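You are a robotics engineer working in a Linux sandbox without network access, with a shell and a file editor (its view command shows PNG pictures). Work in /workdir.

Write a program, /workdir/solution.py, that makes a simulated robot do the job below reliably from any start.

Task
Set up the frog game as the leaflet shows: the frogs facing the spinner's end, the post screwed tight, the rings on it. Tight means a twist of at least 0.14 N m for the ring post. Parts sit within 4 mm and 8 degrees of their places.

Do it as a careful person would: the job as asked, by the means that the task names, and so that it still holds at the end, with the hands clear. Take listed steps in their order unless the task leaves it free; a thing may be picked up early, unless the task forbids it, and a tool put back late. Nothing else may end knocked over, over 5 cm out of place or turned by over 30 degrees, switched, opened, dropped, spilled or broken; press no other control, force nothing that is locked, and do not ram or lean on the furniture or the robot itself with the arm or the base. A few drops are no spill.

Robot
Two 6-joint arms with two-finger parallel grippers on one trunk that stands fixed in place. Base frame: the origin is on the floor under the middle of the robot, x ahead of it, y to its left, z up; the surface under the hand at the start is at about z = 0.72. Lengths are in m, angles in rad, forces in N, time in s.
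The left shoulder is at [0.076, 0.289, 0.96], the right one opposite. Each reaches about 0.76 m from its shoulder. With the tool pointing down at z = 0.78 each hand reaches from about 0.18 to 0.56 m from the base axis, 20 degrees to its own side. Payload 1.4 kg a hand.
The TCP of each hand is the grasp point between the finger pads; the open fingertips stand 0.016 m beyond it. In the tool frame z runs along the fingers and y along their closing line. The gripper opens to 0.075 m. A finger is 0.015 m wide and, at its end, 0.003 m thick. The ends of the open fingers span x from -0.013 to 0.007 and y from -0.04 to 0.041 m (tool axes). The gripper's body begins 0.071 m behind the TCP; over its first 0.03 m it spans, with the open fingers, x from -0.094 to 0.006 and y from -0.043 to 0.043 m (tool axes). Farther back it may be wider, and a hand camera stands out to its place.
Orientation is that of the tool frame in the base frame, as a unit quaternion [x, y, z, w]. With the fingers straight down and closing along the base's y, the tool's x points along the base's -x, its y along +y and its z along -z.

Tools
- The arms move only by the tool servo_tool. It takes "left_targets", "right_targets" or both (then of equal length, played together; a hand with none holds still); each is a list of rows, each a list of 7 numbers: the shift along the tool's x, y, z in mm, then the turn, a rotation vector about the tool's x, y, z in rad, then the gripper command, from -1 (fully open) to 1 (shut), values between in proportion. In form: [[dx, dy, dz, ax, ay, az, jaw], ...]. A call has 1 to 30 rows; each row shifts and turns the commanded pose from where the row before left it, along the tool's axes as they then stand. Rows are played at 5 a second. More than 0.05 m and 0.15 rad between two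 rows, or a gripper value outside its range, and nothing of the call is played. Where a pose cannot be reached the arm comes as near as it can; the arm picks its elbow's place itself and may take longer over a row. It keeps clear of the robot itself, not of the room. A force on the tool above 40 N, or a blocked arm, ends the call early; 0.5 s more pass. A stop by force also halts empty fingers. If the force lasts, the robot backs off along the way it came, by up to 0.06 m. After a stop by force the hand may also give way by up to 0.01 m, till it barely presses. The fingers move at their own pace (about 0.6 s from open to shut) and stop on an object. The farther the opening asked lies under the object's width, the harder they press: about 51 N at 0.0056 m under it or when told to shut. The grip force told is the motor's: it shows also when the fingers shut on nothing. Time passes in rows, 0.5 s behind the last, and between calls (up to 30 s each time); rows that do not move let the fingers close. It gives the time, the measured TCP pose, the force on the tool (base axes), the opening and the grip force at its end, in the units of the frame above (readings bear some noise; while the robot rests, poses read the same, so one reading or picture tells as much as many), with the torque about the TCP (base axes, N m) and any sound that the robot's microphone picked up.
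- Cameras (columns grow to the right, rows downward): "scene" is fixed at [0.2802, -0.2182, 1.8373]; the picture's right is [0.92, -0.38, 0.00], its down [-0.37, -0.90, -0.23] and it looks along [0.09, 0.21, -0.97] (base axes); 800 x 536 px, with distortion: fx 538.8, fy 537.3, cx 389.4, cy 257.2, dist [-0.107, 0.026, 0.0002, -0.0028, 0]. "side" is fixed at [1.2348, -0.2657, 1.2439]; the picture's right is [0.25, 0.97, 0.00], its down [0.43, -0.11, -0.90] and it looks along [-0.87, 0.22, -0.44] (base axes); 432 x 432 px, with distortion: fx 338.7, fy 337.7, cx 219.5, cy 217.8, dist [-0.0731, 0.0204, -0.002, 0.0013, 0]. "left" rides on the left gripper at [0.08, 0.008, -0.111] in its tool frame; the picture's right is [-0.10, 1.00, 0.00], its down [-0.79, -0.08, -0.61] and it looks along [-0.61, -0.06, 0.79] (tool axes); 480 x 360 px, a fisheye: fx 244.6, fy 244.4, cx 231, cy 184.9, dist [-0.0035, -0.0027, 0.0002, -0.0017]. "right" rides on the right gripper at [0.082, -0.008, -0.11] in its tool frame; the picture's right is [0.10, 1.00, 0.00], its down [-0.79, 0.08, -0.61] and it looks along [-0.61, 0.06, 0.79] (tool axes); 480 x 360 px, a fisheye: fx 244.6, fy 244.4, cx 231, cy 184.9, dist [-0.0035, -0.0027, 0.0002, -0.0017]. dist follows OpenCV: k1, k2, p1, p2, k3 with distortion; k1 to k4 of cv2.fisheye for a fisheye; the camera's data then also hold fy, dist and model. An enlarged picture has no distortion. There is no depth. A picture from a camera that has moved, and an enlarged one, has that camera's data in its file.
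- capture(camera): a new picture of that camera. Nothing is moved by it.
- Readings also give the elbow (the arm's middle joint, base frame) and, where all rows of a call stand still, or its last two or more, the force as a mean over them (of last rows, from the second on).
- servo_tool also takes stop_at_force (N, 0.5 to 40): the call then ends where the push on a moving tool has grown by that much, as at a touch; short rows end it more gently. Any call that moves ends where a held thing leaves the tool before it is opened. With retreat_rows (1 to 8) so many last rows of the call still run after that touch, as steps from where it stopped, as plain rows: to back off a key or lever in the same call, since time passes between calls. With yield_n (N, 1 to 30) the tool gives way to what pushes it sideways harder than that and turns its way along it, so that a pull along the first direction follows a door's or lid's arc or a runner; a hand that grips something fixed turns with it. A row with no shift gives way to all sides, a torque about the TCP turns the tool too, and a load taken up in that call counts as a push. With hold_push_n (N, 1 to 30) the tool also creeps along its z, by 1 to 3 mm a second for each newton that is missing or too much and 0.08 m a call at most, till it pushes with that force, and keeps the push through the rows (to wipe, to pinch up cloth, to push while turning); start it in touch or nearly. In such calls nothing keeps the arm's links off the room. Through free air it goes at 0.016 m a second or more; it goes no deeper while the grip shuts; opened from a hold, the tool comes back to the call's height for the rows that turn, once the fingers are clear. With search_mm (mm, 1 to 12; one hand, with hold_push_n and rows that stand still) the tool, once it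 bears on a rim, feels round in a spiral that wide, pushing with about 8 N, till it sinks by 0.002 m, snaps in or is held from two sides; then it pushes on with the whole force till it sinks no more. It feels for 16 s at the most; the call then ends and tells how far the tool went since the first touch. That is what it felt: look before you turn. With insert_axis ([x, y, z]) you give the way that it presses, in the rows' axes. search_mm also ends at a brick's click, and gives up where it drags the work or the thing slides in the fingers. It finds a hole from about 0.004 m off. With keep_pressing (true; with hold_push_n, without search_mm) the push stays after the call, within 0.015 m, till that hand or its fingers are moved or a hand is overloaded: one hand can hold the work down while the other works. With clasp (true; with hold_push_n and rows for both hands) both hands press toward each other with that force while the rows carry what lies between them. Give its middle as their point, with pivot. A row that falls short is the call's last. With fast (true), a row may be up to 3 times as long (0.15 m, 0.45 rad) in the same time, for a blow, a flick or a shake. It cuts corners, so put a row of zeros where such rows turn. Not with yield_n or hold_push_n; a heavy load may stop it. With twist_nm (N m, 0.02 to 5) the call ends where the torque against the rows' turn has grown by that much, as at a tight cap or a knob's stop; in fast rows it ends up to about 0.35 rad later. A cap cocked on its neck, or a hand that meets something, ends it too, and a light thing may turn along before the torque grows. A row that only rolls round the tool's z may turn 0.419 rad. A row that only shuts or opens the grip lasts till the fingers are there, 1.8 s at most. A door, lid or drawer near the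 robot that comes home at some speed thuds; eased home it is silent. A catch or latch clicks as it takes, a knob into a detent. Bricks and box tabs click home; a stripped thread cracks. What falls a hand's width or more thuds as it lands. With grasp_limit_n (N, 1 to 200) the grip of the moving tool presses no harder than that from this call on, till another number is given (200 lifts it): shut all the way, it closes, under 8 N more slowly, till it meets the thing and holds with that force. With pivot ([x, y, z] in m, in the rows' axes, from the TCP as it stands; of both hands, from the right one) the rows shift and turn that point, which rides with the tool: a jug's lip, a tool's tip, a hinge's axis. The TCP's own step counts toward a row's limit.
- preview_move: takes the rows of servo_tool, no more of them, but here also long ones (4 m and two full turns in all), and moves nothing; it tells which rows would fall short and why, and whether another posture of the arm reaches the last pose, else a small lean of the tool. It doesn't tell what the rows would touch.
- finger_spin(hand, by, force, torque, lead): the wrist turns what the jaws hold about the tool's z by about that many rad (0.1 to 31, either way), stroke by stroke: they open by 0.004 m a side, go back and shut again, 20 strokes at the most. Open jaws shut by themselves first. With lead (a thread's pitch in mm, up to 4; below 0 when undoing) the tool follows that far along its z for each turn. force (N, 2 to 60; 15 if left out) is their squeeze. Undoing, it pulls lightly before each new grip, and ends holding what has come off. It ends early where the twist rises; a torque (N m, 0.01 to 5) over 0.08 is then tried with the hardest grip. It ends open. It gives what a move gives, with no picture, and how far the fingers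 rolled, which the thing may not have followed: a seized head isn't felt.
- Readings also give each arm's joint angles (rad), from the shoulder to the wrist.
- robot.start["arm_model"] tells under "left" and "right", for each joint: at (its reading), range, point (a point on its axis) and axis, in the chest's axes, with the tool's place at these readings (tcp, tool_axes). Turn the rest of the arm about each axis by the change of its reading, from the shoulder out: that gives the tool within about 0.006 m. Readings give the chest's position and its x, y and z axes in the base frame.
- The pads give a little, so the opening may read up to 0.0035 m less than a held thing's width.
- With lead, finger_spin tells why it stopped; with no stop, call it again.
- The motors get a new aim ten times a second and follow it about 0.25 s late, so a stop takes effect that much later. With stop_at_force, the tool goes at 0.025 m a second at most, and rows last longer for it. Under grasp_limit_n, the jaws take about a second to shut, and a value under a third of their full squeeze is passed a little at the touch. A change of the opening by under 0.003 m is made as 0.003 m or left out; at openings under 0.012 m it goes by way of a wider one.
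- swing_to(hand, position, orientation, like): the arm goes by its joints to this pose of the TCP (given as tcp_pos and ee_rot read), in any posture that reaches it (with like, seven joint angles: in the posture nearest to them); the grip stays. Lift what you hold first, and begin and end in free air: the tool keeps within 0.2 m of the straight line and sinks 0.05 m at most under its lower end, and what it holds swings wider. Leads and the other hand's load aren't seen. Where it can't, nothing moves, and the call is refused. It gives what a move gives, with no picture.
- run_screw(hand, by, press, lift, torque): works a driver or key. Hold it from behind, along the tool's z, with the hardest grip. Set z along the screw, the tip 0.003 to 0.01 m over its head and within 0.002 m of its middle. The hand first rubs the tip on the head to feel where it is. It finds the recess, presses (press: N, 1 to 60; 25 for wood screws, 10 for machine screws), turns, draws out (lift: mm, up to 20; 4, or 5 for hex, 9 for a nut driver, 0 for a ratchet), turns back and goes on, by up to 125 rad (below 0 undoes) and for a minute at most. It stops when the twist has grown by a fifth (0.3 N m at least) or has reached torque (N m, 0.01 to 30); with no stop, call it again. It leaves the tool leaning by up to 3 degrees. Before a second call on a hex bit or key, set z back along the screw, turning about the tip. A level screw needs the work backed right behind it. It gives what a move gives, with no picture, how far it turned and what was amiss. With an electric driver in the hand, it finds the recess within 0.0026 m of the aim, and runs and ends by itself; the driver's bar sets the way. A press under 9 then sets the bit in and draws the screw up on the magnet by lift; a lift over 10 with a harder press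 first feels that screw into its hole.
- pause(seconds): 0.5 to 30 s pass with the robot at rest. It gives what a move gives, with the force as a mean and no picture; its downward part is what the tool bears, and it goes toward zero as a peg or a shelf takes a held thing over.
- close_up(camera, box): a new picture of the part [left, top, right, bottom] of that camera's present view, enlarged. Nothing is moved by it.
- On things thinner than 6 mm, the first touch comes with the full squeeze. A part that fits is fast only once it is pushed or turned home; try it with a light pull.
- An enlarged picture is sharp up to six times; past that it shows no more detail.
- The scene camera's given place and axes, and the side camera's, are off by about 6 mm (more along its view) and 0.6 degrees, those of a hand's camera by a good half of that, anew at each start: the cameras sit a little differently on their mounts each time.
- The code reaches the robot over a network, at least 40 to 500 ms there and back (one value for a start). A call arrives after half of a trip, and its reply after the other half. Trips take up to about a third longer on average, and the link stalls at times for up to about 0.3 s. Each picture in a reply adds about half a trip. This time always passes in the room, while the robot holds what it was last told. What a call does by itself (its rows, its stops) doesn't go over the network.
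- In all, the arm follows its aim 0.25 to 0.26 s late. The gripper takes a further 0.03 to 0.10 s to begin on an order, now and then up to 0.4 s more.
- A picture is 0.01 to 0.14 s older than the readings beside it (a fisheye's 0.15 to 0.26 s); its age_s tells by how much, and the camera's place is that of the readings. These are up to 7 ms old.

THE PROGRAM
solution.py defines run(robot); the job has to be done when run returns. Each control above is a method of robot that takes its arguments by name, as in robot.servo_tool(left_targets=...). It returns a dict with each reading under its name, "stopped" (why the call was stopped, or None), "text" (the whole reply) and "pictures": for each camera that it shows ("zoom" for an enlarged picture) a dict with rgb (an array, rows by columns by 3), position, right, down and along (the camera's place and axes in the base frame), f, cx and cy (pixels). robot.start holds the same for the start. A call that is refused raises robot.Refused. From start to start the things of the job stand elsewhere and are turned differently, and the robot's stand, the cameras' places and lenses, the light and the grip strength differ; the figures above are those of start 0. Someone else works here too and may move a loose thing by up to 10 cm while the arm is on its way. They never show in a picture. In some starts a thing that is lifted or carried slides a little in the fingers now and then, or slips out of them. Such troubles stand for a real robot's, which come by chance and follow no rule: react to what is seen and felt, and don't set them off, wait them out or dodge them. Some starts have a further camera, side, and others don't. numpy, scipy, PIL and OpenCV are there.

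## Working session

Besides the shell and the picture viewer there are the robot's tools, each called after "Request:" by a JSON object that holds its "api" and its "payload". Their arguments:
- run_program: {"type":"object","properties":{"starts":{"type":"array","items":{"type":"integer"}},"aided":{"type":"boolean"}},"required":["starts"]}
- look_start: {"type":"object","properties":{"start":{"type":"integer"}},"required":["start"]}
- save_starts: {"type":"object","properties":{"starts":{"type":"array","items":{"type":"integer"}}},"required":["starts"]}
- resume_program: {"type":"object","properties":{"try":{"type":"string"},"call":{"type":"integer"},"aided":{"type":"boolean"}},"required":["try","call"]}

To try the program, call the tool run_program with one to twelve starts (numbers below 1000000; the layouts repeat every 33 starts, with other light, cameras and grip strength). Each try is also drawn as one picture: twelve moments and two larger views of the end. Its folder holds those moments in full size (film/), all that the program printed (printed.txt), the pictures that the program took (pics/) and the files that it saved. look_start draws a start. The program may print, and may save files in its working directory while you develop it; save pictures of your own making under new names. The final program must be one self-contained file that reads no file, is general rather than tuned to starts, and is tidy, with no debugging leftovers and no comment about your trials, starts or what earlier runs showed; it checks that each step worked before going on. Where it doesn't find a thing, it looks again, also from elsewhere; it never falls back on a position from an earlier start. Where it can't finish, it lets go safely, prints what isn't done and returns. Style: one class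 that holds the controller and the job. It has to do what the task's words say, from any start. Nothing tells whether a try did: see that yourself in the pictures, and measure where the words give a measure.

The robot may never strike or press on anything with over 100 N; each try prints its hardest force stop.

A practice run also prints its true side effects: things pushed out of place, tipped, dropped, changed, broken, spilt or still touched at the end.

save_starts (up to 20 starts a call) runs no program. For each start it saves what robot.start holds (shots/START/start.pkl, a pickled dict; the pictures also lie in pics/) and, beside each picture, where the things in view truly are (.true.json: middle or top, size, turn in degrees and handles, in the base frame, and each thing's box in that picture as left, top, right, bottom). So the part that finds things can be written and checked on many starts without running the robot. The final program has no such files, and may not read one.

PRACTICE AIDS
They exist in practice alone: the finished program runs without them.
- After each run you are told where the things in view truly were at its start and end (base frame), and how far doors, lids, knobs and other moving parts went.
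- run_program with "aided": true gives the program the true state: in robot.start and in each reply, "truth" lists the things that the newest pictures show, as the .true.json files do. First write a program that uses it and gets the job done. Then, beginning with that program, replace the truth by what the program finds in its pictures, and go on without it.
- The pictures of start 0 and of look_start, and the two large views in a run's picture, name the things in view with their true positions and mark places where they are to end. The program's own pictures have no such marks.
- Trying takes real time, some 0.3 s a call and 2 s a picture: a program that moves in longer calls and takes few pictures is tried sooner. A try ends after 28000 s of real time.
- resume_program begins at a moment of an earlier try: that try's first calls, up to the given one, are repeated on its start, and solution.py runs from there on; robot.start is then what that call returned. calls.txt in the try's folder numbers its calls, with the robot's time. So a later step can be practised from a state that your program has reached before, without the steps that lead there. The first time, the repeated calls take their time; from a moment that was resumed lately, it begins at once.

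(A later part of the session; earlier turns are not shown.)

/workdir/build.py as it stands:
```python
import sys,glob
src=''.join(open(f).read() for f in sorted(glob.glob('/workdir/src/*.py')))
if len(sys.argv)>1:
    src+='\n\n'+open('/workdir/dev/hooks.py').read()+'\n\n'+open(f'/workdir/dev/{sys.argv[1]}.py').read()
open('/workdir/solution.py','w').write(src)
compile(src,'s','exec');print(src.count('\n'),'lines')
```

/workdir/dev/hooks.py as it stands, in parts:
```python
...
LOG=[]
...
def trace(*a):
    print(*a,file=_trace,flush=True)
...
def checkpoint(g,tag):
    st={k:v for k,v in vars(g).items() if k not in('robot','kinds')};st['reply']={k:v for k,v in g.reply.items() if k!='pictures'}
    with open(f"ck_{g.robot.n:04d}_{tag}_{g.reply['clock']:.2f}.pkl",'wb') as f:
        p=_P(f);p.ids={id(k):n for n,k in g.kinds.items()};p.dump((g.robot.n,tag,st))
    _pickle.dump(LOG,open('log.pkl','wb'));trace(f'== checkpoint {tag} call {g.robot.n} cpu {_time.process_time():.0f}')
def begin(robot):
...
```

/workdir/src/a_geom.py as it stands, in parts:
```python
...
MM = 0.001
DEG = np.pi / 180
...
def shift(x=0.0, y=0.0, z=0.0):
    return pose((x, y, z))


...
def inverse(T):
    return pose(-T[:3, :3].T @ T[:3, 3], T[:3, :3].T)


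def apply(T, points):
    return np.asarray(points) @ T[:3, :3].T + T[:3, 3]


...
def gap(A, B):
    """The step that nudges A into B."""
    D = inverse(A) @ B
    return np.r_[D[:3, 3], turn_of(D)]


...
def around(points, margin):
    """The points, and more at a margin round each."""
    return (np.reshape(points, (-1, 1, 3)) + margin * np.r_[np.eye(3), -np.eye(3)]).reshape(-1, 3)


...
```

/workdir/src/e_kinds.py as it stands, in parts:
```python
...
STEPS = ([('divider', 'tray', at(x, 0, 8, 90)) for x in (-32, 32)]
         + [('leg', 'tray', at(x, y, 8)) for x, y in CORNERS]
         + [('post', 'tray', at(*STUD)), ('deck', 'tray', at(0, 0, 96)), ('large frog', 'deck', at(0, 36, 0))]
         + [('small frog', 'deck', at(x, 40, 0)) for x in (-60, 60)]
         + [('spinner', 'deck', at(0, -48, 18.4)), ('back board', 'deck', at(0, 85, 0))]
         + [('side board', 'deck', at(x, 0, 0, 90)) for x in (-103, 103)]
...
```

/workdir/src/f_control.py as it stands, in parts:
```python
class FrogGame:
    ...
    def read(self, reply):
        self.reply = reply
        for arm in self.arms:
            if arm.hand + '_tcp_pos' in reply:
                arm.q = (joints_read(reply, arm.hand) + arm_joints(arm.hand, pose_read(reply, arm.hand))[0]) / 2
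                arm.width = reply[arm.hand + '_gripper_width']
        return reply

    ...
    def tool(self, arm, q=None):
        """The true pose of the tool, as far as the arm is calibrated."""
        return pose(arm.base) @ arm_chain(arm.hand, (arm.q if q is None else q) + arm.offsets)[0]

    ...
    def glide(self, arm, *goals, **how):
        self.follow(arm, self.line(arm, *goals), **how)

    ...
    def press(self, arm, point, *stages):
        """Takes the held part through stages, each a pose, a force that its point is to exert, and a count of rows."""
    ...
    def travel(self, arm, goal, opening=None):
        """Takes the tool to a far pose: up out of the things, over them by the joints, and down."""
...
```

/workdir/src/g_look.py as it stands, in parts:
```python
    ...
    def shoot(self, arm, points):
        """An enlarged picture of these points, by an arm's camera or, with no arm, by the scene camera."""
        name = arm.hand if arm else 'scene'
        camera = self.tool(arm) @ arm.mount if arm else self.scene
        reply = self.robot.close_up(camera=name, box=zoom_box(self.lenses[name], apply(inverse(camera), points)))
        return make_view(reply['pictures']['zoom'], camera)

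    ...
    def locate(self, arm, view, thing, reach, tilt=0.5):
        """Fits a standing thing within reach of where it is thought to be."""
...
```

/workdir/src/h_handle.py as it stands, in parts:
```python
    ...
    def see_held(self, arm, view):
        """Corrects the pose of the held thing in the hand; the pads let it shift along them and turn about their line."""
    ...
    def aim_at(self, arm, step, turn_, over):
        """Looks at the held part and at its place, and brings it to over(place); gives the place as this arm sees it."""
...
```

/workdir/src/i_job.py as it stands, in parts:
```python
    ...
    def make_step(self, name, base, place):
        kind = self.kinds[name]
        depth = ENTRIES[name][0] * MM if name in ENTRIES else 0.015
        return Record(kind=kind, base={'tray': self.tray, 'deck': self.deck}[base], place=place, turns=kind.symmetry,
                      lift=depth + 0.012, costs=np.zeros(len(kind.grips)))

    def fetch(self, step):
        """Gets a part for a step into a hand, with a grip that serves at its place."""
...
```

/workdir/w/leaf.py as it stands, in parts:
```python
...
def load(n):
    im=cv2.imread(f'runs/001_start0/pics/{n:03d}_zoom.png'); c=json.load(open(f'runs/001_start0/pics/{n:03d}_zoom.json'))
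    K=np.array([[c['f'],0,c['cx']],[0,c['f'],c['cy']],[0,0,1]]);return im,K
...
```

```bash
cd /workdir && cat runs/013_start0/trace.txt | cut -c1-220 | head -220
```

```text
[8 8s] spot small frog sup=0.68 n=247 sh=1.00 at=[ 416.63 -397.74  720.  ]
[8 8s] spot small frog sup=0.72 n=260 sh=1.00 at=[ 410.1  -182.96  720.  ]
[8 8s] spot ring sup=0.79 n=114 sh=1.00 at=[ 332.96 -258.94  720.  ]
[8 8s] spot ring sup=0.75 n=134 sh=1.00 at=[ 398.3  -282.99  720.  ]
[8 8s] spot ring sup=0.83 n=109 sh=1.00 at=[ 275.97 -206.15  720.  ]
[8 8s] spot spinner sup=0.74 n=226 sh=1.00 at=[ 341.83 -362.89  730.54]
[8 8s] spot post sup=0.82 n=209 sh=1.00 at=[ 500.24 -383.37  735.33]
[10 8s] spot ring sup=0.82 n=148 sh=1.00 at=[ 555.95 -465.57  720.  ]
[12 8s] spot large frog sup=0.80 n=418 sh=1.00 at=[ 629.4  -416.51  720.  ]
[14 28s] cal sup=0.85 n=773 sh=0.85 
[16 34s] mount sup=1.00 n=178 sh=1.00 at=[  83.29    4.28 -116.2 ]
[17 34s] cal sup=0.85 n=487 sh=0.53 
[19 38s] cal sup=0.93 n=863 sh=0.93 
[21 41s] cal sup=0.91 n=828 sh=0.85 
[21 41s] misfits m=[0.93 1.18 0.76 1.  ]
[24 52s] cal sup=0.53 n=754 sh=0.87 
[26 56s] cal sup=0.63 n=804 sh=0.85 
[28 60s] mount sup=1.00 n=178 sh=1.00 at=[  77.5    -7.17 -111.78]
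[29 60s] cal sup=0.90 n=532 sh=0.58 
[31 64s] cal sup=0.94 n=939 sh=0.97 
[33 67s] cal sup=0.94 n=873 sh=0.95 
[33 67s] misfits m=[3.72 1.8  1.74 1.91]
== checkpoint 0 call 33 cpu 22
[33 67s] plan divider hand=right cost=1.36 rest=False tilt=18.0
[35 71s] locate divider sup=0.93 n=184 sh=1.00 off=[ 1.93 -0.19  0.26 -0.4  -0.51 -0.07]
[37 75s] at grip miss=[-0.68  0.25  0.18 -0.02 -0.08  0.05]
[38 76s] shut width=5.0 miss=[-0.68  0.32  0.21 -0.17 -0.03  0.14]
[41 81s] held divider sup=0.80 n=115 sh=0.62 off=[ 0.69  0.26 -2.9   0.03  0.8   0.02]
[41 81s] locate tray sup=0.90 n=531 sh=0.56 off=[-3.83 -1.58  5.04  0.73  0.65  0.2 ]
[43 84s] over at=[-3.1   3.46 35.96  7.99  1.06  0.12] sides=[ 1 -1]
[44 86s] landed at=[-5.54 -0.47 24.57  7.52  1.86 -0.15] sides=[ 1 -1]
[45 88s] slid at=[-0.83 -3.78 25.09  7.43  1.43  0.2 ] sides=[ 1 -1]
[46 89s] straight at=[ 3.44 -5.95 27.06 -0.33 -0.27 -0.27] sides=[ 1 -1]
[50 94s] held divider sup=0.73 n=118 sh=0.63 off=[ 0.68 -0.18 -0.73 -0.29 -0.76 -0.09]
[50 94s] locate tray sup=0.89 n=539 sh=0.58 off=[ 2.25  0.72  4.18  0.55  0.63 -0.41]
[55 100s] over at=[ 4.07  3.18 34.18  8.15 -1.33  0.05] sides=[-1 -1]
[56 102s] landed at=[-0.84  1.64 25.32  7.59 -0.55  0.15] sides=[-1 -1]
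[57 104s] slid at=[ -9.96 -10.15  24.64   6.49   0.93  -0.14] sides=[-1 -1]
[58 105s] straight at=[-12.71 -10.69  21.28  -1.49   2.91   0.45] sides=[-1 -1]
[59 108s] home at=[-8.55 -8.18 12.71 -1.3   1.9   0.74] sides=[-1 -1]
[63 113s] held divider sup=0.78 n=127 sh=0.64 off=[-5.19 -0.23 -0.76 -0.13  6.65 -0.11]
[63 113s] locate tray sup=0.91 n=510 sh=0.55 off=[-2.14 -0.84  6.32  0.85  0.6   0.31]
[66 118s] over at=[ 3.63 -3.17 35.65 -7.77 -1.32 -0.04] sides=[-1  1]
[67 119s] landed at=[ 0.56 -5.98 26.25 -8.33 -0.62 -0.  ] sides=[-1  1]
[68 121s] slid at=[-5.09  1.72 25.91 -7.76 -0.08  0.21] sides=[-1  1]
[69 123s] straight at=[-4.57  1.3  24.04  0.17  0.53  0.04] sides=[-1  1]
[70 125s] home at=[ 1.17 -0.28 12.28  0.33 -0.09 -0.23] sides=[-1  1]
[74 130s] held divider sup=0.80 n=115 sh=0.68 off=[-6.32  0.06 -1.72  0.24  8.65  0.03]
[74 130s] locate tray sup=0.88 n=448 sh=0.49 off=[ 0.85  0.47  6.18  0.86  0.67 -0.17]
[79 137s] over at=[ 5.7  -5.07 36.7  -8.19 -1.62 -0.29] sides=[-1  1]
[80 139s] landed at=[ 2.17 -3.74 27.76 -7.96 -1.18 -0.19] sides=[-1  1]
[81 141s] slid at=[-1.33  3.08 26.86 -7.23 -0.77  0.16] sides=[-1  1]
[82 142s] straight at=[-0.62  2.73 24.89  0.05 -0.29  0.04] sides=[-1  1]
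[83 144s] home at=[ 0.77 -0.31 -1.47  0.31 -0.   -0.24] sides=[-1  1]
== checkpoint 1 call 85 cpu 26
[85 148s] plan divider hand=right cost=1.25 rest=False tilt=18.0
[87 151s] locate divider sup=0.87 n=184 sh=1.00 off=[ 1.49  1.42  0.68  0.01 -0.77 -0.01]
[89 154s] at grip miss=[ 0.12  0.21  0.48  0.18 -0.16  0.07]
[90 155s] shut width=5.0 miss=[ 0.22  0.43  0.29  0.08 -0.    0.08]
[93 160s] held divider sup=0.79 n=115 sh=0.62 off=[ 0.21  0.15 -1.35 -0.15  0.34  0.11]
[93 160s] locate tray sup=0.89 n=511 sh=0.57 off=[-0.66  0.17  3.75  0.7   0.54 -0.04]
[94 162s] over at=[-4.17  2.82 34.17  7.68  1.32  0.03] sides=[ 1 -1]
[95 164s] landed at=[-5.23  0.72 26.74  7.67  1.64 -0.13] sides=[ 1 -1]
[96 165s] slid at=[-3.33 -3.78 26.86  7.01  1.7   0.61] sides=[ 1 -1]
[97 167s] straight at=[-4.05 -2.92 24.97 -0.42  0.52  0.38] sides=[ 1 -1]
[98 169s] home at=[-5.99 -0.37 22.36 -0.28  0.65  0.73] sides=[ 1 -1]
[102 174s] held divider sup=0.74 n=117 sh=0.63 off=[ 0.23 -0.1  -0.46 -0.27 -0.14 -0.08]
[102 174s] locate tray sup=0.87 n=508 sh=0.57 off=[ 2.35  1.8   3.3   0.67  0.55 -0.39]
[103 176s] over at=[ 3.17  2.95 36.26  7.87 -1.15 -0.07] sides=[-1 -1]
[104 178s] landed at=[ 0.5   0.28 24.11  7.69 -0.46 -0.17] sides=[-1 -1]
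[105 180s] slid at=[-0.33 -1.37 24.71  7.97 -0.77 -0.4 ] sides=[-1 -1]
[106 181s] straight at=[-2.02 -0.8  25.35  0.01  0.41  0.05] sides=[-1 -1]
[107 183s] home at=[ 2.01  1.8   6.74  0.34 -0.6   0.11] sides=[-1 -1]
== checkpoint 2 call 109 cpu 28
[109 186s] plan leg hand=left cost=1.59 rest=False tilt=18.0
[112 198s] locate leg sup=0.99 n=103 sh=0.62 off=[ 0.74 -3.43 -9.49 -0.14 -0.08 -0.05]
[114 201s] at grip miss=[-0.37 -0.7   0.47 -0.15 -0.14  0.05]
[115 202s] shut width=17.3 miss=[ 0.03 -1.24  0.9  -0.12  0.14  0.19]
[118 208s] held leg sup=0.91 n=134 sh=0.81 off=[ 3.78  0.41  2.44  0.68 -2.81 -0.34]
[118 208s] locate tray sup=0.88 n=144 sh=0.16 off=[-4.19  1.35 -1.08 -0.26  0.27  0.16]
[119 210s] over at=[ 4.07 -3.38 35.03 -4.88 -5.12  0.1 ] sides=[-1  1]
[120 212s] landed at=[ 0.38 -0.99 24.5  -4.64 -4.5   0.24] sides=[-1  1]
[121 214s] slid at=[-7.46  6.84 24.58 -3.84 -3.71  0.04] sides=[-1  1]
[122 216s] straight at=[-10.49   7.06  22.84   1.25   1.81   0.05] sides=[-1  1]
[123 218s] home at=[-9.45  5.48 20.92  1.01  1.26  0.03] sides=[-1  1]
[127 223s] held leg sup=0.89 n=135 sh=0.81 off=[-0.45 -0.12  0.38 -0.15  0.29 -0.05]
[127 223s] locate tray sup=0.94 n=117 sh=0.13 off=[ 1.37 -1.38 -1.25 -0.28  0.22 -0.39]
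[129 226s] over at=[ 3.62  3.18 34.09  5.04 -5.05 -0.08] sides=[-1 -1]
[130 227s] landed at=[ 0.41  5.25 25.2   5.21 -4.38  0.23] sides=[-1 -1]
[131 229s] slid at=[-10.99  -7.92  25.3    3.83  -3.26  -0.56] sides=[-1 -1]
[132 231s] straight at=[-10.75  -7.13  24.08  -0.83   1.33  -0.71] sides=[-1 -1]
[133 233s] home at=[-9.77 -5.52 21.46 -0.87  1.1  -0.66] sides=[-1 -1]
[137 238s] held leg sup=0.91 n=135 sh=0.81 off=[ 0.07  0.05 -0.21  0.05 -0.37  0.06]
[137 238s] locate tray sup=0.87 n=126 sh=0.14 off=[-0.8   0.37 -0.56 -0.22  0.15 -0.01]
[139 241s] over at=[-3.16 -4.   34.42 -4.77  4.95 -0.03] sides=[1 1]
[140 243s] landed at=[-4.44 -1.48 24.19 -4.74  5.43  0.11] sides=[1 1]
[141 245s] slid at=[ 9.54  8.74 24.23 -4.02  3.63  0.59] sides=[1 1]
[142 247s] straight at=[ 8.98  6.67 24.24  0.54 -1.6   0.55] sides=[1 1]
[143 249s] home at=[ 7.7   4.93 20.86  0.65 -1.68  0.43] sides=[1 1]
[147 254s] held leg sup=0.87 n=133 sh=0.80 off=[-2.72 -0.24 -0.39 -0.22  2.88 -0.04]
[147 254s] locate tray sup=0.93 n=92 sh=0.10 off=[ 1.83  2.72  0.99 -0.11  0.09 -0.17]
[149 256s] held leg sup=0.89 n=133 sh=0.80 off=[ 2.42 -0.04  0.91 -0.02 -2.44 -0.2 ]
[149 256s] locate tray sup=0.87 n=124 sh=0.14 off=[-0.15 -1.77  0.43 -0.14  0.13 -0.03]
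[154 263s] over at=[-9.33  4.32 25.24  5.38  6.04 -0.19] sides=[ 1 -1]
[155 264s] landed at=[-4.39  4.8  25.5   5.07  5.39  0.25] sides=[ 1 -1]
[156 266s] slid at=[ 11.46 -12.14  25.99   2.94   2.86  -0.11] sides=[ 1 -1]
[157 268s] straight at=[10.3  -9.59 27.54 -1.52 -1.86 -0.18] sides=[ 1 -1]
Traceback (most recent call last):
  File "solution.py", line 1681, in run
    g.do_step(g.make_step(*STEPS[k]));checkpoint(g,k+1)
    ~~~~~~~~~^^^^^^^^^^^^^^^^^^^^^^^^
  File "solution.py", line 1603, in do_step
    raise RuntimeError(f'the {step.kind.name} did not go in')
RuntimeError: the leg did not go in
```

```bash
cd /workdir && python3 w/mont.py w/o.png 3 0.75 runs/013_start0/v0041.jpg runs/013_start0/v0050.jpg runs/013_start0/v0063.jpg runs/013_start0/v0118.jpg runs/013_start0/v0127.jpg runs/013_start0/v0147.jpg && cat runs/013_start0/printed.txt | head -20; cat w/mont.py; cat w/plot.py | head -40
```

```text
FAILED the leg did not go in
import cv2,sys,numpy as np
def mont(files,out,cols,scale=1.0,label=True):
    ims=[cv2.imread(f) if isinstance(f,str) else f for f in files]
    h=max(i.shape[0] for i in ims);w=max(i.shape[1] for i in ims)
    h=int(h*scale);w=int(w*scale)
    rows=(len(ims)+cols-1)//cols
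    M=np.zeros((rows*h,cols*w,3),np.uint8)
    for k,i in enumerate(ims):
        i=cv2.resize(i,(int(i.shape[1]*scale),int(i.shape[0]*scale)),interpolation=cv2.INTER_AREA if scale<1 else cv2.INTER_CUBIC)
        if label and isinstance(files[k],str): cv2.putText(i,files[k][-32:],(4,14),0,0.45,(0,255,255),1)
        M[k//cols*h:k//cols*h+i.shape[0],k%cols*w:k%cols*w+i.shape[1]]=i
    cv2.imwrite(out,M)
if __name__=='__main__':
    mont(sys.argv[4:],sys.argv[1],int(sys.argv[2]),float(sys.argv[3]))
import numpy as np,cv2
def plot(series,title='',W=330,H=240,ylim=None):
    im=np.full((H,W,3),255,np.uint8);xs=np.concatenate([s[0] for s in series]);ys=np.concatenate([s[1] for s in series])
    lo,hi=ylim or (ys.min(),ys.max());hi+=1e-9;x0,x1=xs.min(),xs.max()+1e-9
    f=lambda x,y:(int(30+(x-x0)/(x1-x0)*(W-40)),int(H-15-(y-lo)/(hi-lo)*(H-35)))
    st=10**np.floor(np.log10((hi-lo)/3));st*=(1 if (hi-lo)/st<8 else 2 if (hi-lo)/st<16 else 5)
    for y in np.arange(np.ceil(lo/st)*st,hi,st):cv2.line(im,f(x0,y),f(x1,y),(210,210,210));cv2.putText(im,f'{y:.3g}',(0,f(x0,y)[1]+4),0,0.35,(0,0,0))
    for x,y,c in series:
        for a,b in zip(x,y):cv2.circle(im,f(a,b),2,c,-1)
    cv2.putText(im,f'{title} x:{x0:.3g}..{x1:.3g}',(40,12),0,0.42,(0,0,0));return im
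```

View /workdir/w/o.png

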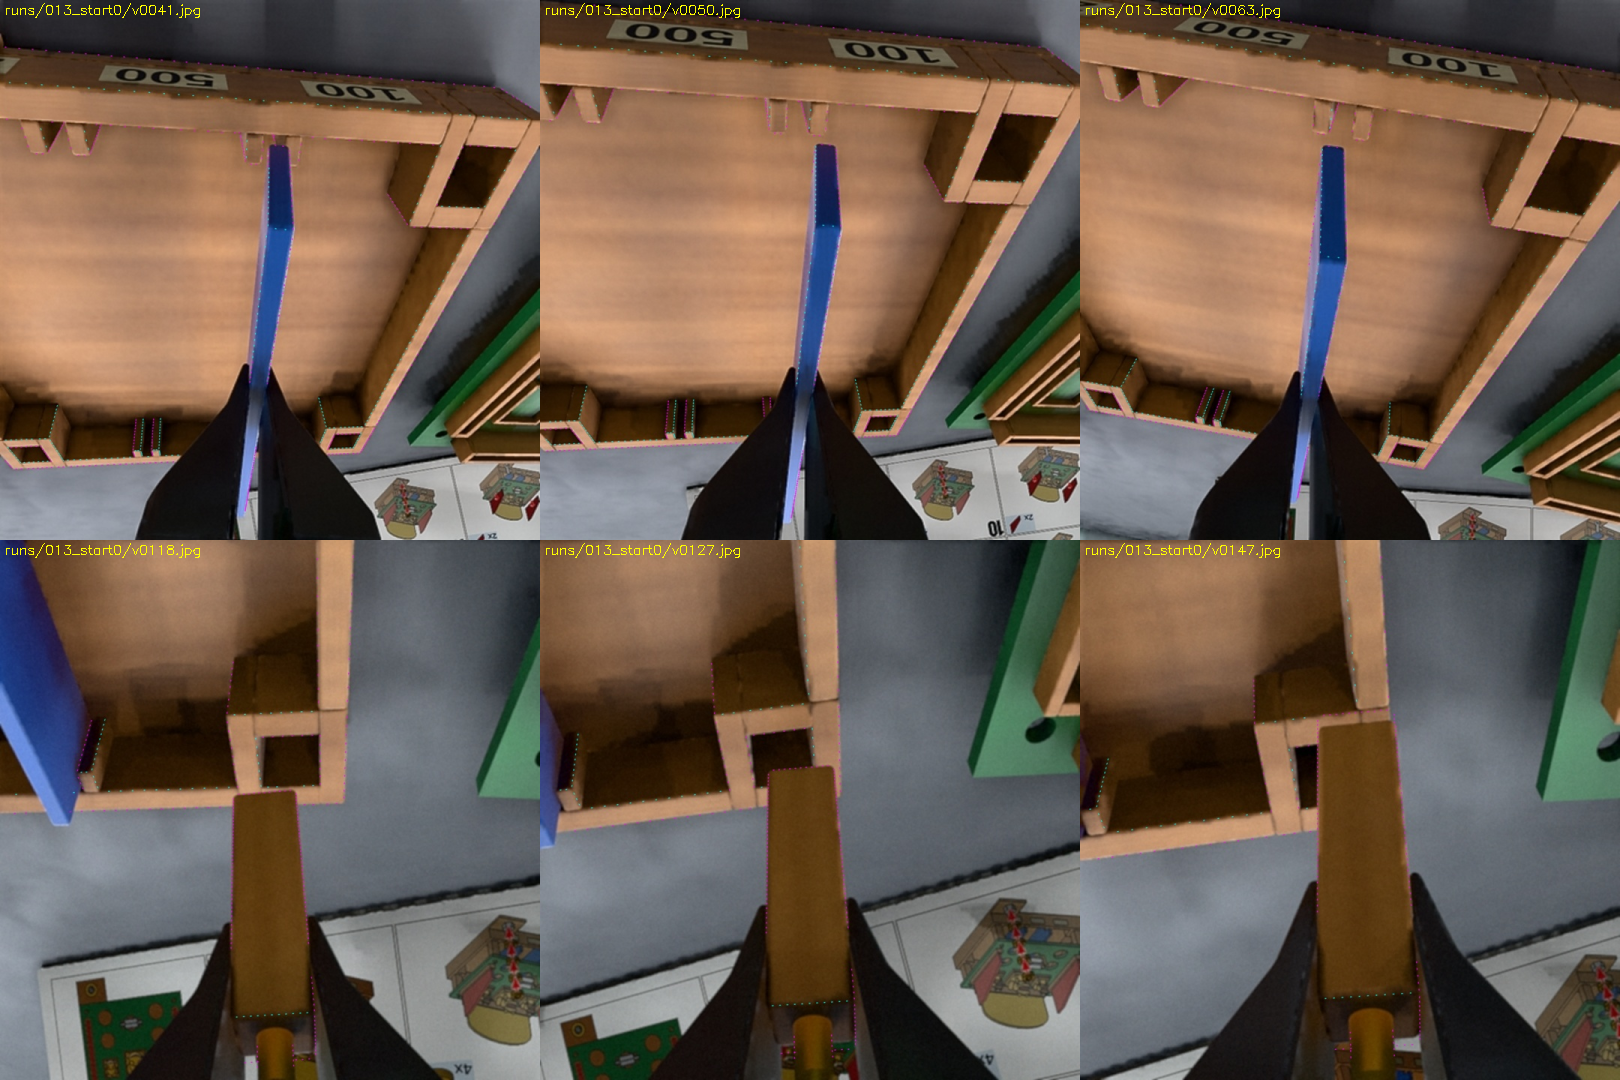

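View /workdir/runs/013_start0/film.png

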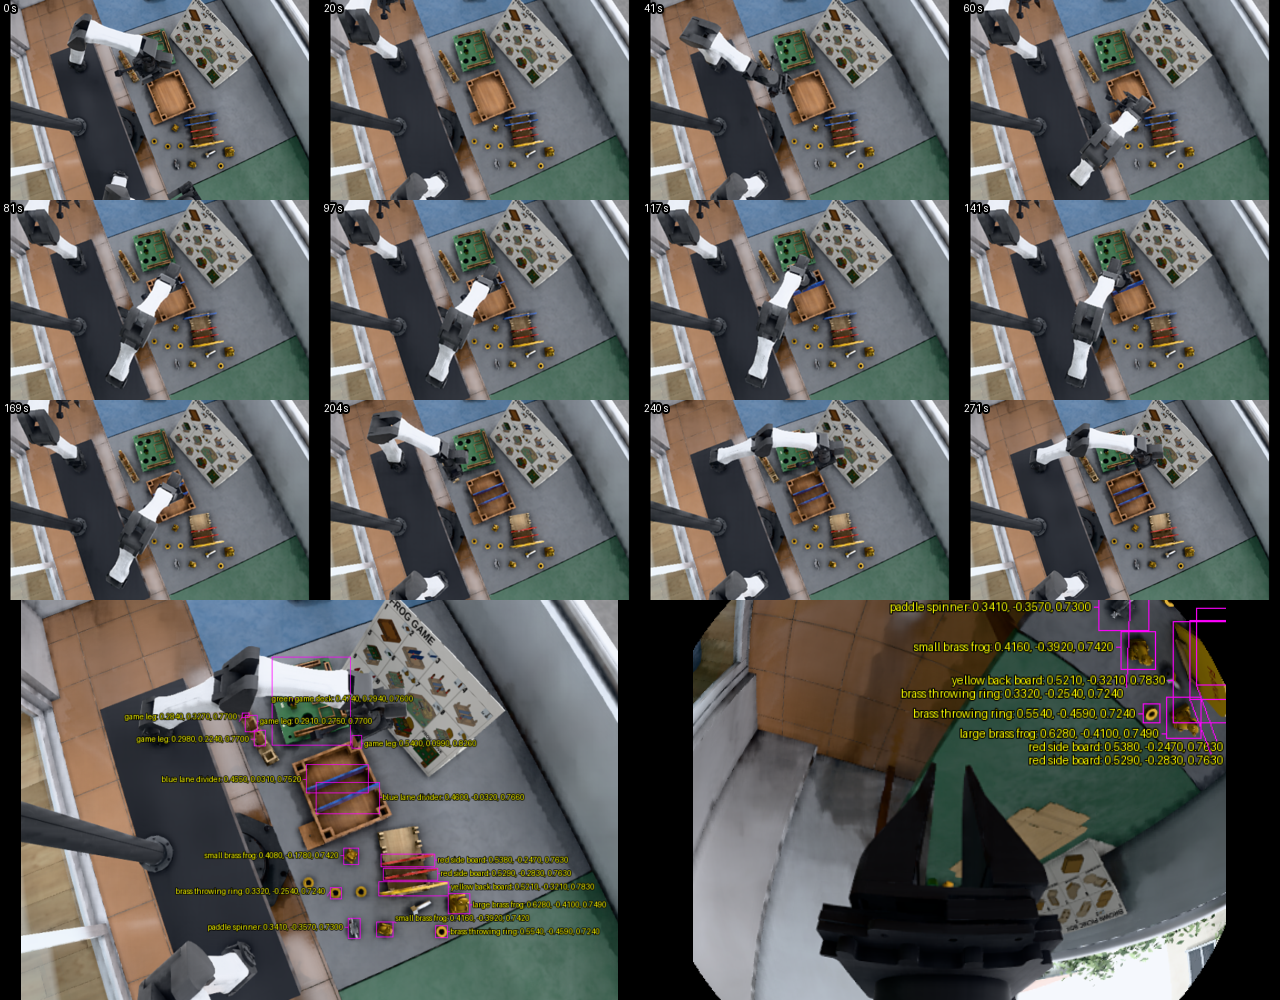

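```bash
cd /workdir && cat > dev/p4.py <<'EOF'
def look(g,arm,step,goal,tag):
    kind=arm.held.kind
    grip0=arm.grip
    rd=gap(goal,g.tool(arm)@grip0)/([MM]*3+[DEG]*3)
    held = apply(g.tool(arm) @ arm.grip, kind.model.corners)
    view = g.shoot(arm, np.r_[held, around(apply(goal, kind.model.corners), 0.06)])
    g.see_held(arm,view)
    fit=g.locate(arm,view,step.base,0.012,0.3)
    vis=gap(fit.T@inverse(g._base0)@goal,g.tool(arm)@arm.grip)/([MM]*3+[DEG]*3)
    arm.grip=grip0
    trace(tag,'READ',rd,'VIS',vis,'F',np.array(g.last[arm.hand+'_contact_force']))
def run(robot):
    g,tag=begin(robot)
    try:
        step=g.make_step(*STEPS[2])
        plan=g.fetch(step);arm=plan.arm
        goal=step.base.T@step.place@plan.turn
        g.travel(arm,shift(z=0.04)@goal@inverse(arm.grip))
        off=shift(5*MM,5*MM)
        goal=g.aim_at(arm,step,plan.turn,lambda p:p@off@shift(z=0.036))
        g._base0=goal@inverse(step.place@plan.turn)
        checkpoint(g,'leg')
        def go(T,tag,F=0*Z,pic=True):
            g.press(arm,np.zeros(3),(T,F,2));g.last=g.reply
            if pic:look(g,arm,step,goal,tag)
            else:trace(tag,'READ',gap(goal,g.tool(arm)@arm.grip)/([MM]*3+[DEG]*3),'F',np.array(g.last[arm.hand+'_contact_force']))
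        for z in (34,32,30,28,26,24,22,20,17,14,10):
            go(goal@off@shift(z=z*MM),f'down {z}',pic=z in(34,28,24,20,10))
        for z in (14,20,24,28,32,36):
            go(goal@off@shift(z=z*MM),f'up {z}',pic=z in(24,36))
        g.glide(arm,goal@shift(2*MM,-1.5*MM,0.033)@inverse(arm.grip),speed=0.3)
        g.last=g.reply;look(g,arm,step,goal,'before search')
        axis=[float(v) for v in -g.tool(arm)[2,:3]]
        r=g.read(g.robot.servo_tool(**{arm.hand+'_targets':[[0.]*6+[1.]]*3},hold_push_n=5,search_mm=5,insert_axis=axis))
        trace(r['text'][:900]);g.last=r
        look(g,arm,step,goal,'after search')
    except RuntimeError as e: print('FAILED',e);trace(_tb.format_exc())
    finally:_pickle.dump(LOG,open('log.pkl','wb'))
EOF
python3 build.py p4; sed -n 105,112p runs/013_start0/calls.txt | cut -c1-150
```

```text
1712 lines
105 179.5 s servo_tool
106 181.2 s servo_tool
107 183.4 s servo_tool
108 184.7 s servo_tool
109 186.4 s servo_tool
110 192.2 s servo_tool
111 197.7 s servo_tool
112 198.0 s close_up
```

Request:
{"api": "resume_program", "payload": {"try": "013_start0", "call": 109}}

```text
start 0: the program ran to its end; ended at 251 s after 41 calls; force stops 0; side effects: rana leg3 is still touched; picture: runs/014_start0/film.png
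truly, at the start (base frame, m): green game deck middle [0.474, 0.294, 0.76], turned -96.0 degrees; blue lane divider middle [0.555, -0.171, 0.748], turned -13.0 degrees; red side board middle [0.538, -0.245, 0.763], turned -13.0 degrees; blue lane divider middle [0.546, -0.208, 0.748], turned -13.0 degrees; red side board middle [0.529, -0.282, 0.763], turned -13.0 degrees; yellow back board middle [0.521, -0.319, 0.783], turned -13.0 degrees; game leg middle [0.284, 0.327, 0.77], turned -82.0 degrees; game leg middle [0.291, 0.275, 0.77], turned -82.0 degrees; game leg middle [0.298, 0.224, 0.77], turned -82.0 degrees; game leg middle [0.305, 0.172, 0.77], turned -82.0 degrees; large brass frog middle [0.628, -0.41, 0.749], turned 162.0 degrees; small brass frog middle [0.416, -0.392, 0.742], turned 47.0 degrees; small brass frog middle [0.408, -0.178, 0.742], turned -52.0 degrees; paddle spinner middle [0.341, -0.357, 0.73], turned -96.0 degrees; brass throwing ring middle [0.332, -0.254, 0.724], turned -20.0 degrees; brass throwing ring middle [0.554, -0.459, 0.724], turned -103.0 degrees
truly, at the end (base frame, m): green game deck middle [0.474, 0.294, 0.76], turned -96.0 degrees; blue lane divider middle [0.46, -0.032, 0.766], turned 0.0 degrees; red side board middle [0.538, -0.247, 0.763], turned -13.0 degrees; blue lane divider middle [0.455, 0.031, 0.752], turned 0.0 degrees; red side board middle [0.529, -0.283, 0.763], turned -13.0 degrees; yellow back board middle [0.521, -0.321, 0.783], turned -13.0 degrees; game leg middle [0.284, 0.327, 0.77], turned -82.0 degrees; game leg middle [0.291, 0.275, 0.77], turned -82.0 degrees; game leg middle [0.298, 0.224, 0.77], turned -82.0 degrees; game leg middle [0.54, 0.103, 0.78], turned 0.0 degrees; large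 brass frog middle [0.628, -0.41, 0.749], turned 162.0 degrees; small brass frog middle [0.416, -0.392, 0.742], turned 47.0 degrees; small brass frog middle [0.408, -0.178, 0.742], turned -52.0 degrees; paddle spinner middle [0.341, -0.357, 0.73], turned -96.0 degrees; brass throwing ring middle [0.332, -0.254, 0.724], turned -20.0 degrees; brass throwing ring middle [0.554, -0.459, 0.724], turned -103.0 degrees
```

```bash
cd /workdir && grep -v "held leg\|locate tray" runs/014_start0/trace.txt | cut -c1-400; grep "held leg\|locate tray" runs/014_start0/trace.txt | cut -c1-200
```

```text
resumed /workdir/runs/013_start0/ck_0109_2_186.40.pkl
[109 186s] plan leg hand=left cost=1.59 rest=False tilt=18.0
[112 201s] locate leg sup=0.98 n=105 sh=0.63 off=[ 1.75 -2.65 -9.64  0.12 -0.43 -0.03]
[115 206s] at grip miss=[ 0.48 -0.34  0.67  0.05  0.25  0.02]
[116 207s] shut width=17.3 miss=[ 0.72 -0.13  0.59  0.04  0.25  0.02]
== checkpoint leg call 122 cpu 6
down 34 READ [ 5.63  5.12 33.92  0.14  0.    0.05] VIS [ 5.52  5.71 34.18  0.37  0.37 -0.3 ] F [ 0.  -0.9  0.7]
down 32 READ [ 4.6   4.73 31.52  0.15  0.17  0.05] F [ 0.1 -0.6  0.5]
down 30 READ [ 4.25  5.59 29.23  0.24  0.28  0.06] F [-1.9  0.1 -0.4]
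down 28 READ [ 3.84  5.69 26.33  0.19  0.3   0.05] VIS [ 3.84  6.42 26.62  0.24  0.26 -0.42] F [ 2.1 -1.4  0.7]
down 26 READ [ 4.23  5.54 26.01  0.18  0.22  0.1 ] F [0.7 0.  0.1]
down 24 READ [ 4.43  5.66 23.71  0.18  0.22  0.1 ] VIS [ 4.74  6.17 24.11  0.24  0.64 -0.29] F [-2.   1.2  0.9]
down 22 READ [ 4.53  5.66 23.66  0.18  0.22  0.1 ] F [ 0.2 -0.1  2.1]
down 20 READ [ 4.97  5.41 23.67  0.09  0.09  0.04] VIS [ 1.71  6.62 23.54  0.64  2.69 -0.07] F [ 2.2 -1.1  2.2]
down 17 READ [ 4.97  5.39 23.34  0.09  0.09  0.04] F [ 1.5 -1.4  5.7]
down 14 READ [ 5.14  5.3  23.22  0.09  0.03  0.04] F [ 3.4 -2.1  5.9]
down 10 READ [ 5.48  5.09 23.15  0.07 -0.02  0.04] VIS [ 1.69  6.68 23.47  0.78  2.92  0.04] F [ 2.  -2.2  7.4]
up 14 READ [ 5.57  5.16 24.11 -0.21 -0.18  0.11] F [-2.3  0.   0. ]
up 20 READ [ 6.64  4.77 26.36 -0.3  -0.32  0.16] F [ 3.1 -1.1 -1.2]
up 24 READ [ 6.7   4.82 28.17 -0.29 -0.29  0.16] VIS [ 6.8   5.82 27.89  0.03  0.04 -0.1 ] F [-2.1  0.1  0.3]
up 28 READ [ 6.88  4.73 31.37 -0.28 -0.26  0.16] F [ 0.5 -1.5 -1.2]
up 32 READ [ 5.07  5.57 32.87 -0.1   0.07  0.12] F [-0.8  0.1 -0.6]
up 36 READ [ 5.66  5.18 37.64 -0.17  0.05  0.11] VIS [ 5.81  6.55 36.48  0.32  0.44  0.1 ] F [-1.   0.1 -0.4]
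before search READ [-1.24  0.02 28.22  0.07  0.65  0.13] VIS [ 1.38  3.22 26.24  0.06  0.9  -0.14] F [-1.7  2.1 -1. ]
clock: 250.2
left_tcp_pos: [0.5392, 0.0932, 0.7976]
left_ee_rot: [0.029, 0.986, 0.001, 0.164]
left_contact_force: [0.7, 0.5, -0.3]
left_mean force: [-1.27, 0.54, 3.34]
left_moment: [-0.02, -0.06, -0.08]
left_gripper_width: 0.0173
left_grip_force: 51.0
left_joint angles: [0.419, 1.012, 0.0, 1.04, 0.784, 1.696, 0.34]
left_elbow: [0.2831, 0.2011, 1.1001]
right_tcp_pos: [0.142, -0.5458, 1.0304]
right_ee_rot: [0.602, 0.776, -0.1, 0.156]
right_contact_force: [0.7, 1.0, 0.2]
right_mean force: [0.38, -0.53, 0.31]
right_moment: [0.02, -0.02, 0.0]
right_gripper_width: 0.0162
right_grip_force: 0.0
right_joint angles: [-1.267, -0.208, 0.0, 1.813, 1.164, 1.557, 0.056]
right_elbow: [0.05, -0.267, 1.218]
left joints allow a turn about the tool's z of: [2.443, -1.745]
the left tool went since the first touch: [-0.0009, -0.0009, -0.0214]
chest position: [-0.0002, -0.0, 0.9599]
chest axes: [[1.0, 0.0, 0.0
after search READ [ 1.75 -2.8   1.27 -0.2   0.31 -0.13] VIS [ 3.21 -0.62  1.1  -0.41 -0.16 -0.62] F [ 0.7  0.5 -0.3]
[119 213s] held leg sup=0.88 n=115 sh=0.69 off=[ 2.22 -0.44  2.73 -0.24 -1.98 -0.07]
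[119 213s] locate tray sup=0.86 n=134 sh=0.15 off=[-4.62  1.57 -1.56 -0.2   0.18  0.06]
[121 215s] held leg sup=0.89 n=123 sh=0.74 off=[-0.18 -0.13  0.25 -0.16 -0.13 -0.27]
[121 215s] locate tray sup=0.87 n=129 sh=0.14 off=[-0.35 -0.69 -0.69 -0.25  0.25 -0.17]
[124 218s] held leg sup=0.85 n=130 sh=0.78 off=[ 0.03  0.04 -0.27  0.19  0.35 -0.3 ]
[124 218s] locate tray sup=0.86 n=203 sh=0.22 off=[ 0.53  0.1  -1.2  -0.23  0.22 -0.01]
[128 222s] held leg sup=0.89 n=123 sh=0.74 off=[-0.07 -0.09 -0.02  0.03 -0.06 -0.41]
[128 222s] locate tray sup=0.91 n=184 sh=0.20 off=[ 0.81 -0.07 -1.   -0.24  0.24  0.01]
[131 225s] held leg sup=0.87 n=129 sh=0.78 off=[ 0.18 -0.11 -0.54  0.07  0.32 -0.3 ]
[131 225s] locate tray sup=0.86 n=200 sh=0.22 off=[ 0.64 -0.04 -1.78 -0.16  0.26  0.04]
[134 228s] held leg sup=0.81 n=138 sh=0.83 off=[-3.06  0.38 -0.98  0.49  2.61 -0.07]
[134 228s] locate tray sup=0.91 n=183 sh=0.20 off=[ 0.82  0.16 -1.41 -0.26  0.19 -0.  ]
[138 232s] held leg sup=0.82 n=137 sh=0.83 off=[-3.45  0.63 -1.16  0.7   2.89  0.03]
[138 232s] locate tray sup=0.89 n=183 sh=0.20 off=[ 0.91  0.28 -2.23 -0.2   0.24 -0.02]
[142 237s] held leg sup=0.85 n=131 sh=0.79 off=[ 0.2   0.1  -0.61  0.26  0.31 -0.19]
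[142 237s] locate tray sup=0.92 n=188 sh=0.21 off=[ 0.94  0.13 -0.93 -0.23  0.19  0.02]
[146 241s] held leg sup=0.88 n=130 sh=0.78 off=[ 0.5   0.31 -0.87  0.42  0.19 -0.  ]
[146 241s] locate tray sup=0.91 n=187 sh=0.21 off=[ 1.01  0.38 -0.6  -0.05  0.19 -0.04]
[148 243s] held leg sup=0.89 n=116 sh=0.70 off=[ 1.23  0.18 -1.65  0.27  0.25 -0.19]
[148 243s] locate tray sup=0.89 n=163 sh=0.18 off=[ 2.87 -1.38 -0.89 -0.26  0.53  0.04]
[150 250s] held leg sup=0.60 n=128 sh=0.77 off=[-0.03 -0.08  0.22  0.09 -0.37 -0.3 ]
[150 250s] locate tray sup=0.86 n=164 sh=0.18 off=[ 2.4  -1.29 -0.68 -0.35  0.54  0.14]
```

```bash
cd /workdir && ls shots shots/0 shots/0/pics 2>/dev/null | head -40; python3 -c "
import json
d=json.load(open('shots/0/pics/000_scene.true.json'))
for t in (d if isinstance(d,list) else d.get('things',d)): print(t)
" | cut -c1-300; python3 w/mont.py w/o.png 3 0.75 runs/014_start0/v0112.jpg runs/014_start0/v0124.jpg runs/014_start0/v0131.jpg runs/014_start0/v0138.jpg runs/014_start0/v0148.jpg runs/014_start0/v0150.jpg
```

```text
shots:
0
1
10
11
2
3
4
5
6
7
8
9

shots/0:
pics
start.pkl

shots/0/pics:
000_left.json
000_left.png
000_left.true.json
000_right.json
000_right.png
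000_right.true.json
000_scene.json
000_scene.png
000_scene.true.json
000_side.json
000_side.png
000_side.true.json
{'name': 'green game deck', 'centre': [0.474, 0.294, 0.76], 'size': [0.24, 0.2, 0.036], 'yaw': -96.0, 'tilt': 0, 'foot_top_z': [0.742, 0.778], 'box': [343, 76, 443, 173]}
{'name': 'blue lane divider', 'centre': [0.555, -0.171, 0.748], 'size': [0.182, 0.006, 0.044], 'yaw': -13.0, 'tilt': 0, 'foot_top_z': [0.726, 0.77], 'box': [462, 301, 553, 321]}
{'name': 'red side board', 'centre': [0.538, -0.245, 0.763], 'size': [0.13, 0.006, 0.075], 'yaw': -13.0, 'tilt': 0, 'foot_top_z': [0.726, 0.801], 'box': [481, 339, 553, 356]}
{'name': 'blue lane divider', 'centre': [0.546, -0.208, 0.748], 'size': [0.182, 0.006, 0.044], 'yaw': -13.0, 'tilt': 0, 'foot_top_z': [0.726, 0.77], 'box': [465, 320, 557, 339]}
{'name': 'red side board', 'centre': [0.529, -0.282, 0.763], 'size': [0.13, 0.006, 0.075], 'yaw': -13.0, 'tilt': 0, 'foot_top_z': [0.726, 0.801], 'box': [485, 358, 558, 374]}
{'name': 'yellow back board', 'centre': [0.521, -0.319, 0.783], 'size': [0.17, 0.006, 0.115], 'yaw': -13.0, 'tilt': 0, 'foot_top_z': [0.726, 0.841], 'box': [479, 376, 572, 395]}
{'name': 'game leg', 'centre': [0.284, 0.327, 0.77], 'size': [0.018, 0.018, 0.09], 'yaw': -82.0, 'tilt': 0, 'foot_top_z': [0.725, 0.815], 'box': [289, 134, 305, 157]}
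{'name': 'game leg', 'centre': [0.291, 0.275, 0.77], 'size': [0.018, 0.018, 0.09], 'yaw': -82.0, 'tilt': 0, 'foot_top_z': [0.725, 0.815], 'box': [300, 154, 316, 176]}
{'name': 'game leg', 'centre': [0.298, 0.224, 0.77], 'size': [0.018, 0.018, 0.09], 'yaw': -82.0, 'tilt': 0, 'foot_top_z': [0.725, 0.815], 'box': [312, 174, 327, 195]}
{'name': 'game leg', 'centre': [0.305, 0.172, 0.77], 'size': [0.018, 0.018, 0.09], 'yaw': -82.0, 'tilt': 0, 'foot_top_z': [0.725, 0.815], 'box': [324, 194, 339, 215]}
{'name': 'large brass frog', 'centre': [0.628, -0.41, 0.749], 'size': [0.044, 0.05, 0.058], 'yaw': 162.0, 'tilt': 0, 'foot_top_z': [0.72, 0.778], 'box': [572, 393, 601, 420]}
{'name': 'small brass frog', 'centre': [0.416, -0.392, 0.742], 'size': [0.03, 0.034, 0.043], 'yaw': 47.0, 'tilt': 0, 'foot_top_z': [0.72, 0.763], 'box': [476, 431, 498, 451]}
{'name': 'small brass frog', 'centre': [0.408, -0.178, 0.742], 'size': [0.03, 0.034, 0.043], 'yaw': -52.0, 'tilt': 0, 'foot_top_z': [0.72, 0.763], 'box': [432, 332, 452, 354]}
{'name': 'paddle spinner', 'centre': [0.341, -0.357, 0.73], 'size': [0.054, 0.021, 0.021], 'yaw': -96.0, 'tilt': 0, 'foot_top_z': [0.72, 0.741], 'box': [438, 426, 454, 453]}
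{'name': 'brass throwing ring', 'centre': [0.332, -0.254, 0.724], 'size': [0.029, 0.029, 0.009], 'yaw': -20.0, 'tilt': 0, 'foot_top_z': [0.72, 0.729], 'box': [414, 385, 429, 400]}
{'name': 'brass throwing ring', 'centre': [0.554, -0.459, 0.724], 'size': [0.029, 0.029, 0.009], 'yaw': -103.0, 'tilt': 0, 'foot_top_z': [0.72, 0.729], 'box': [555, 436, 571, 452]}
```

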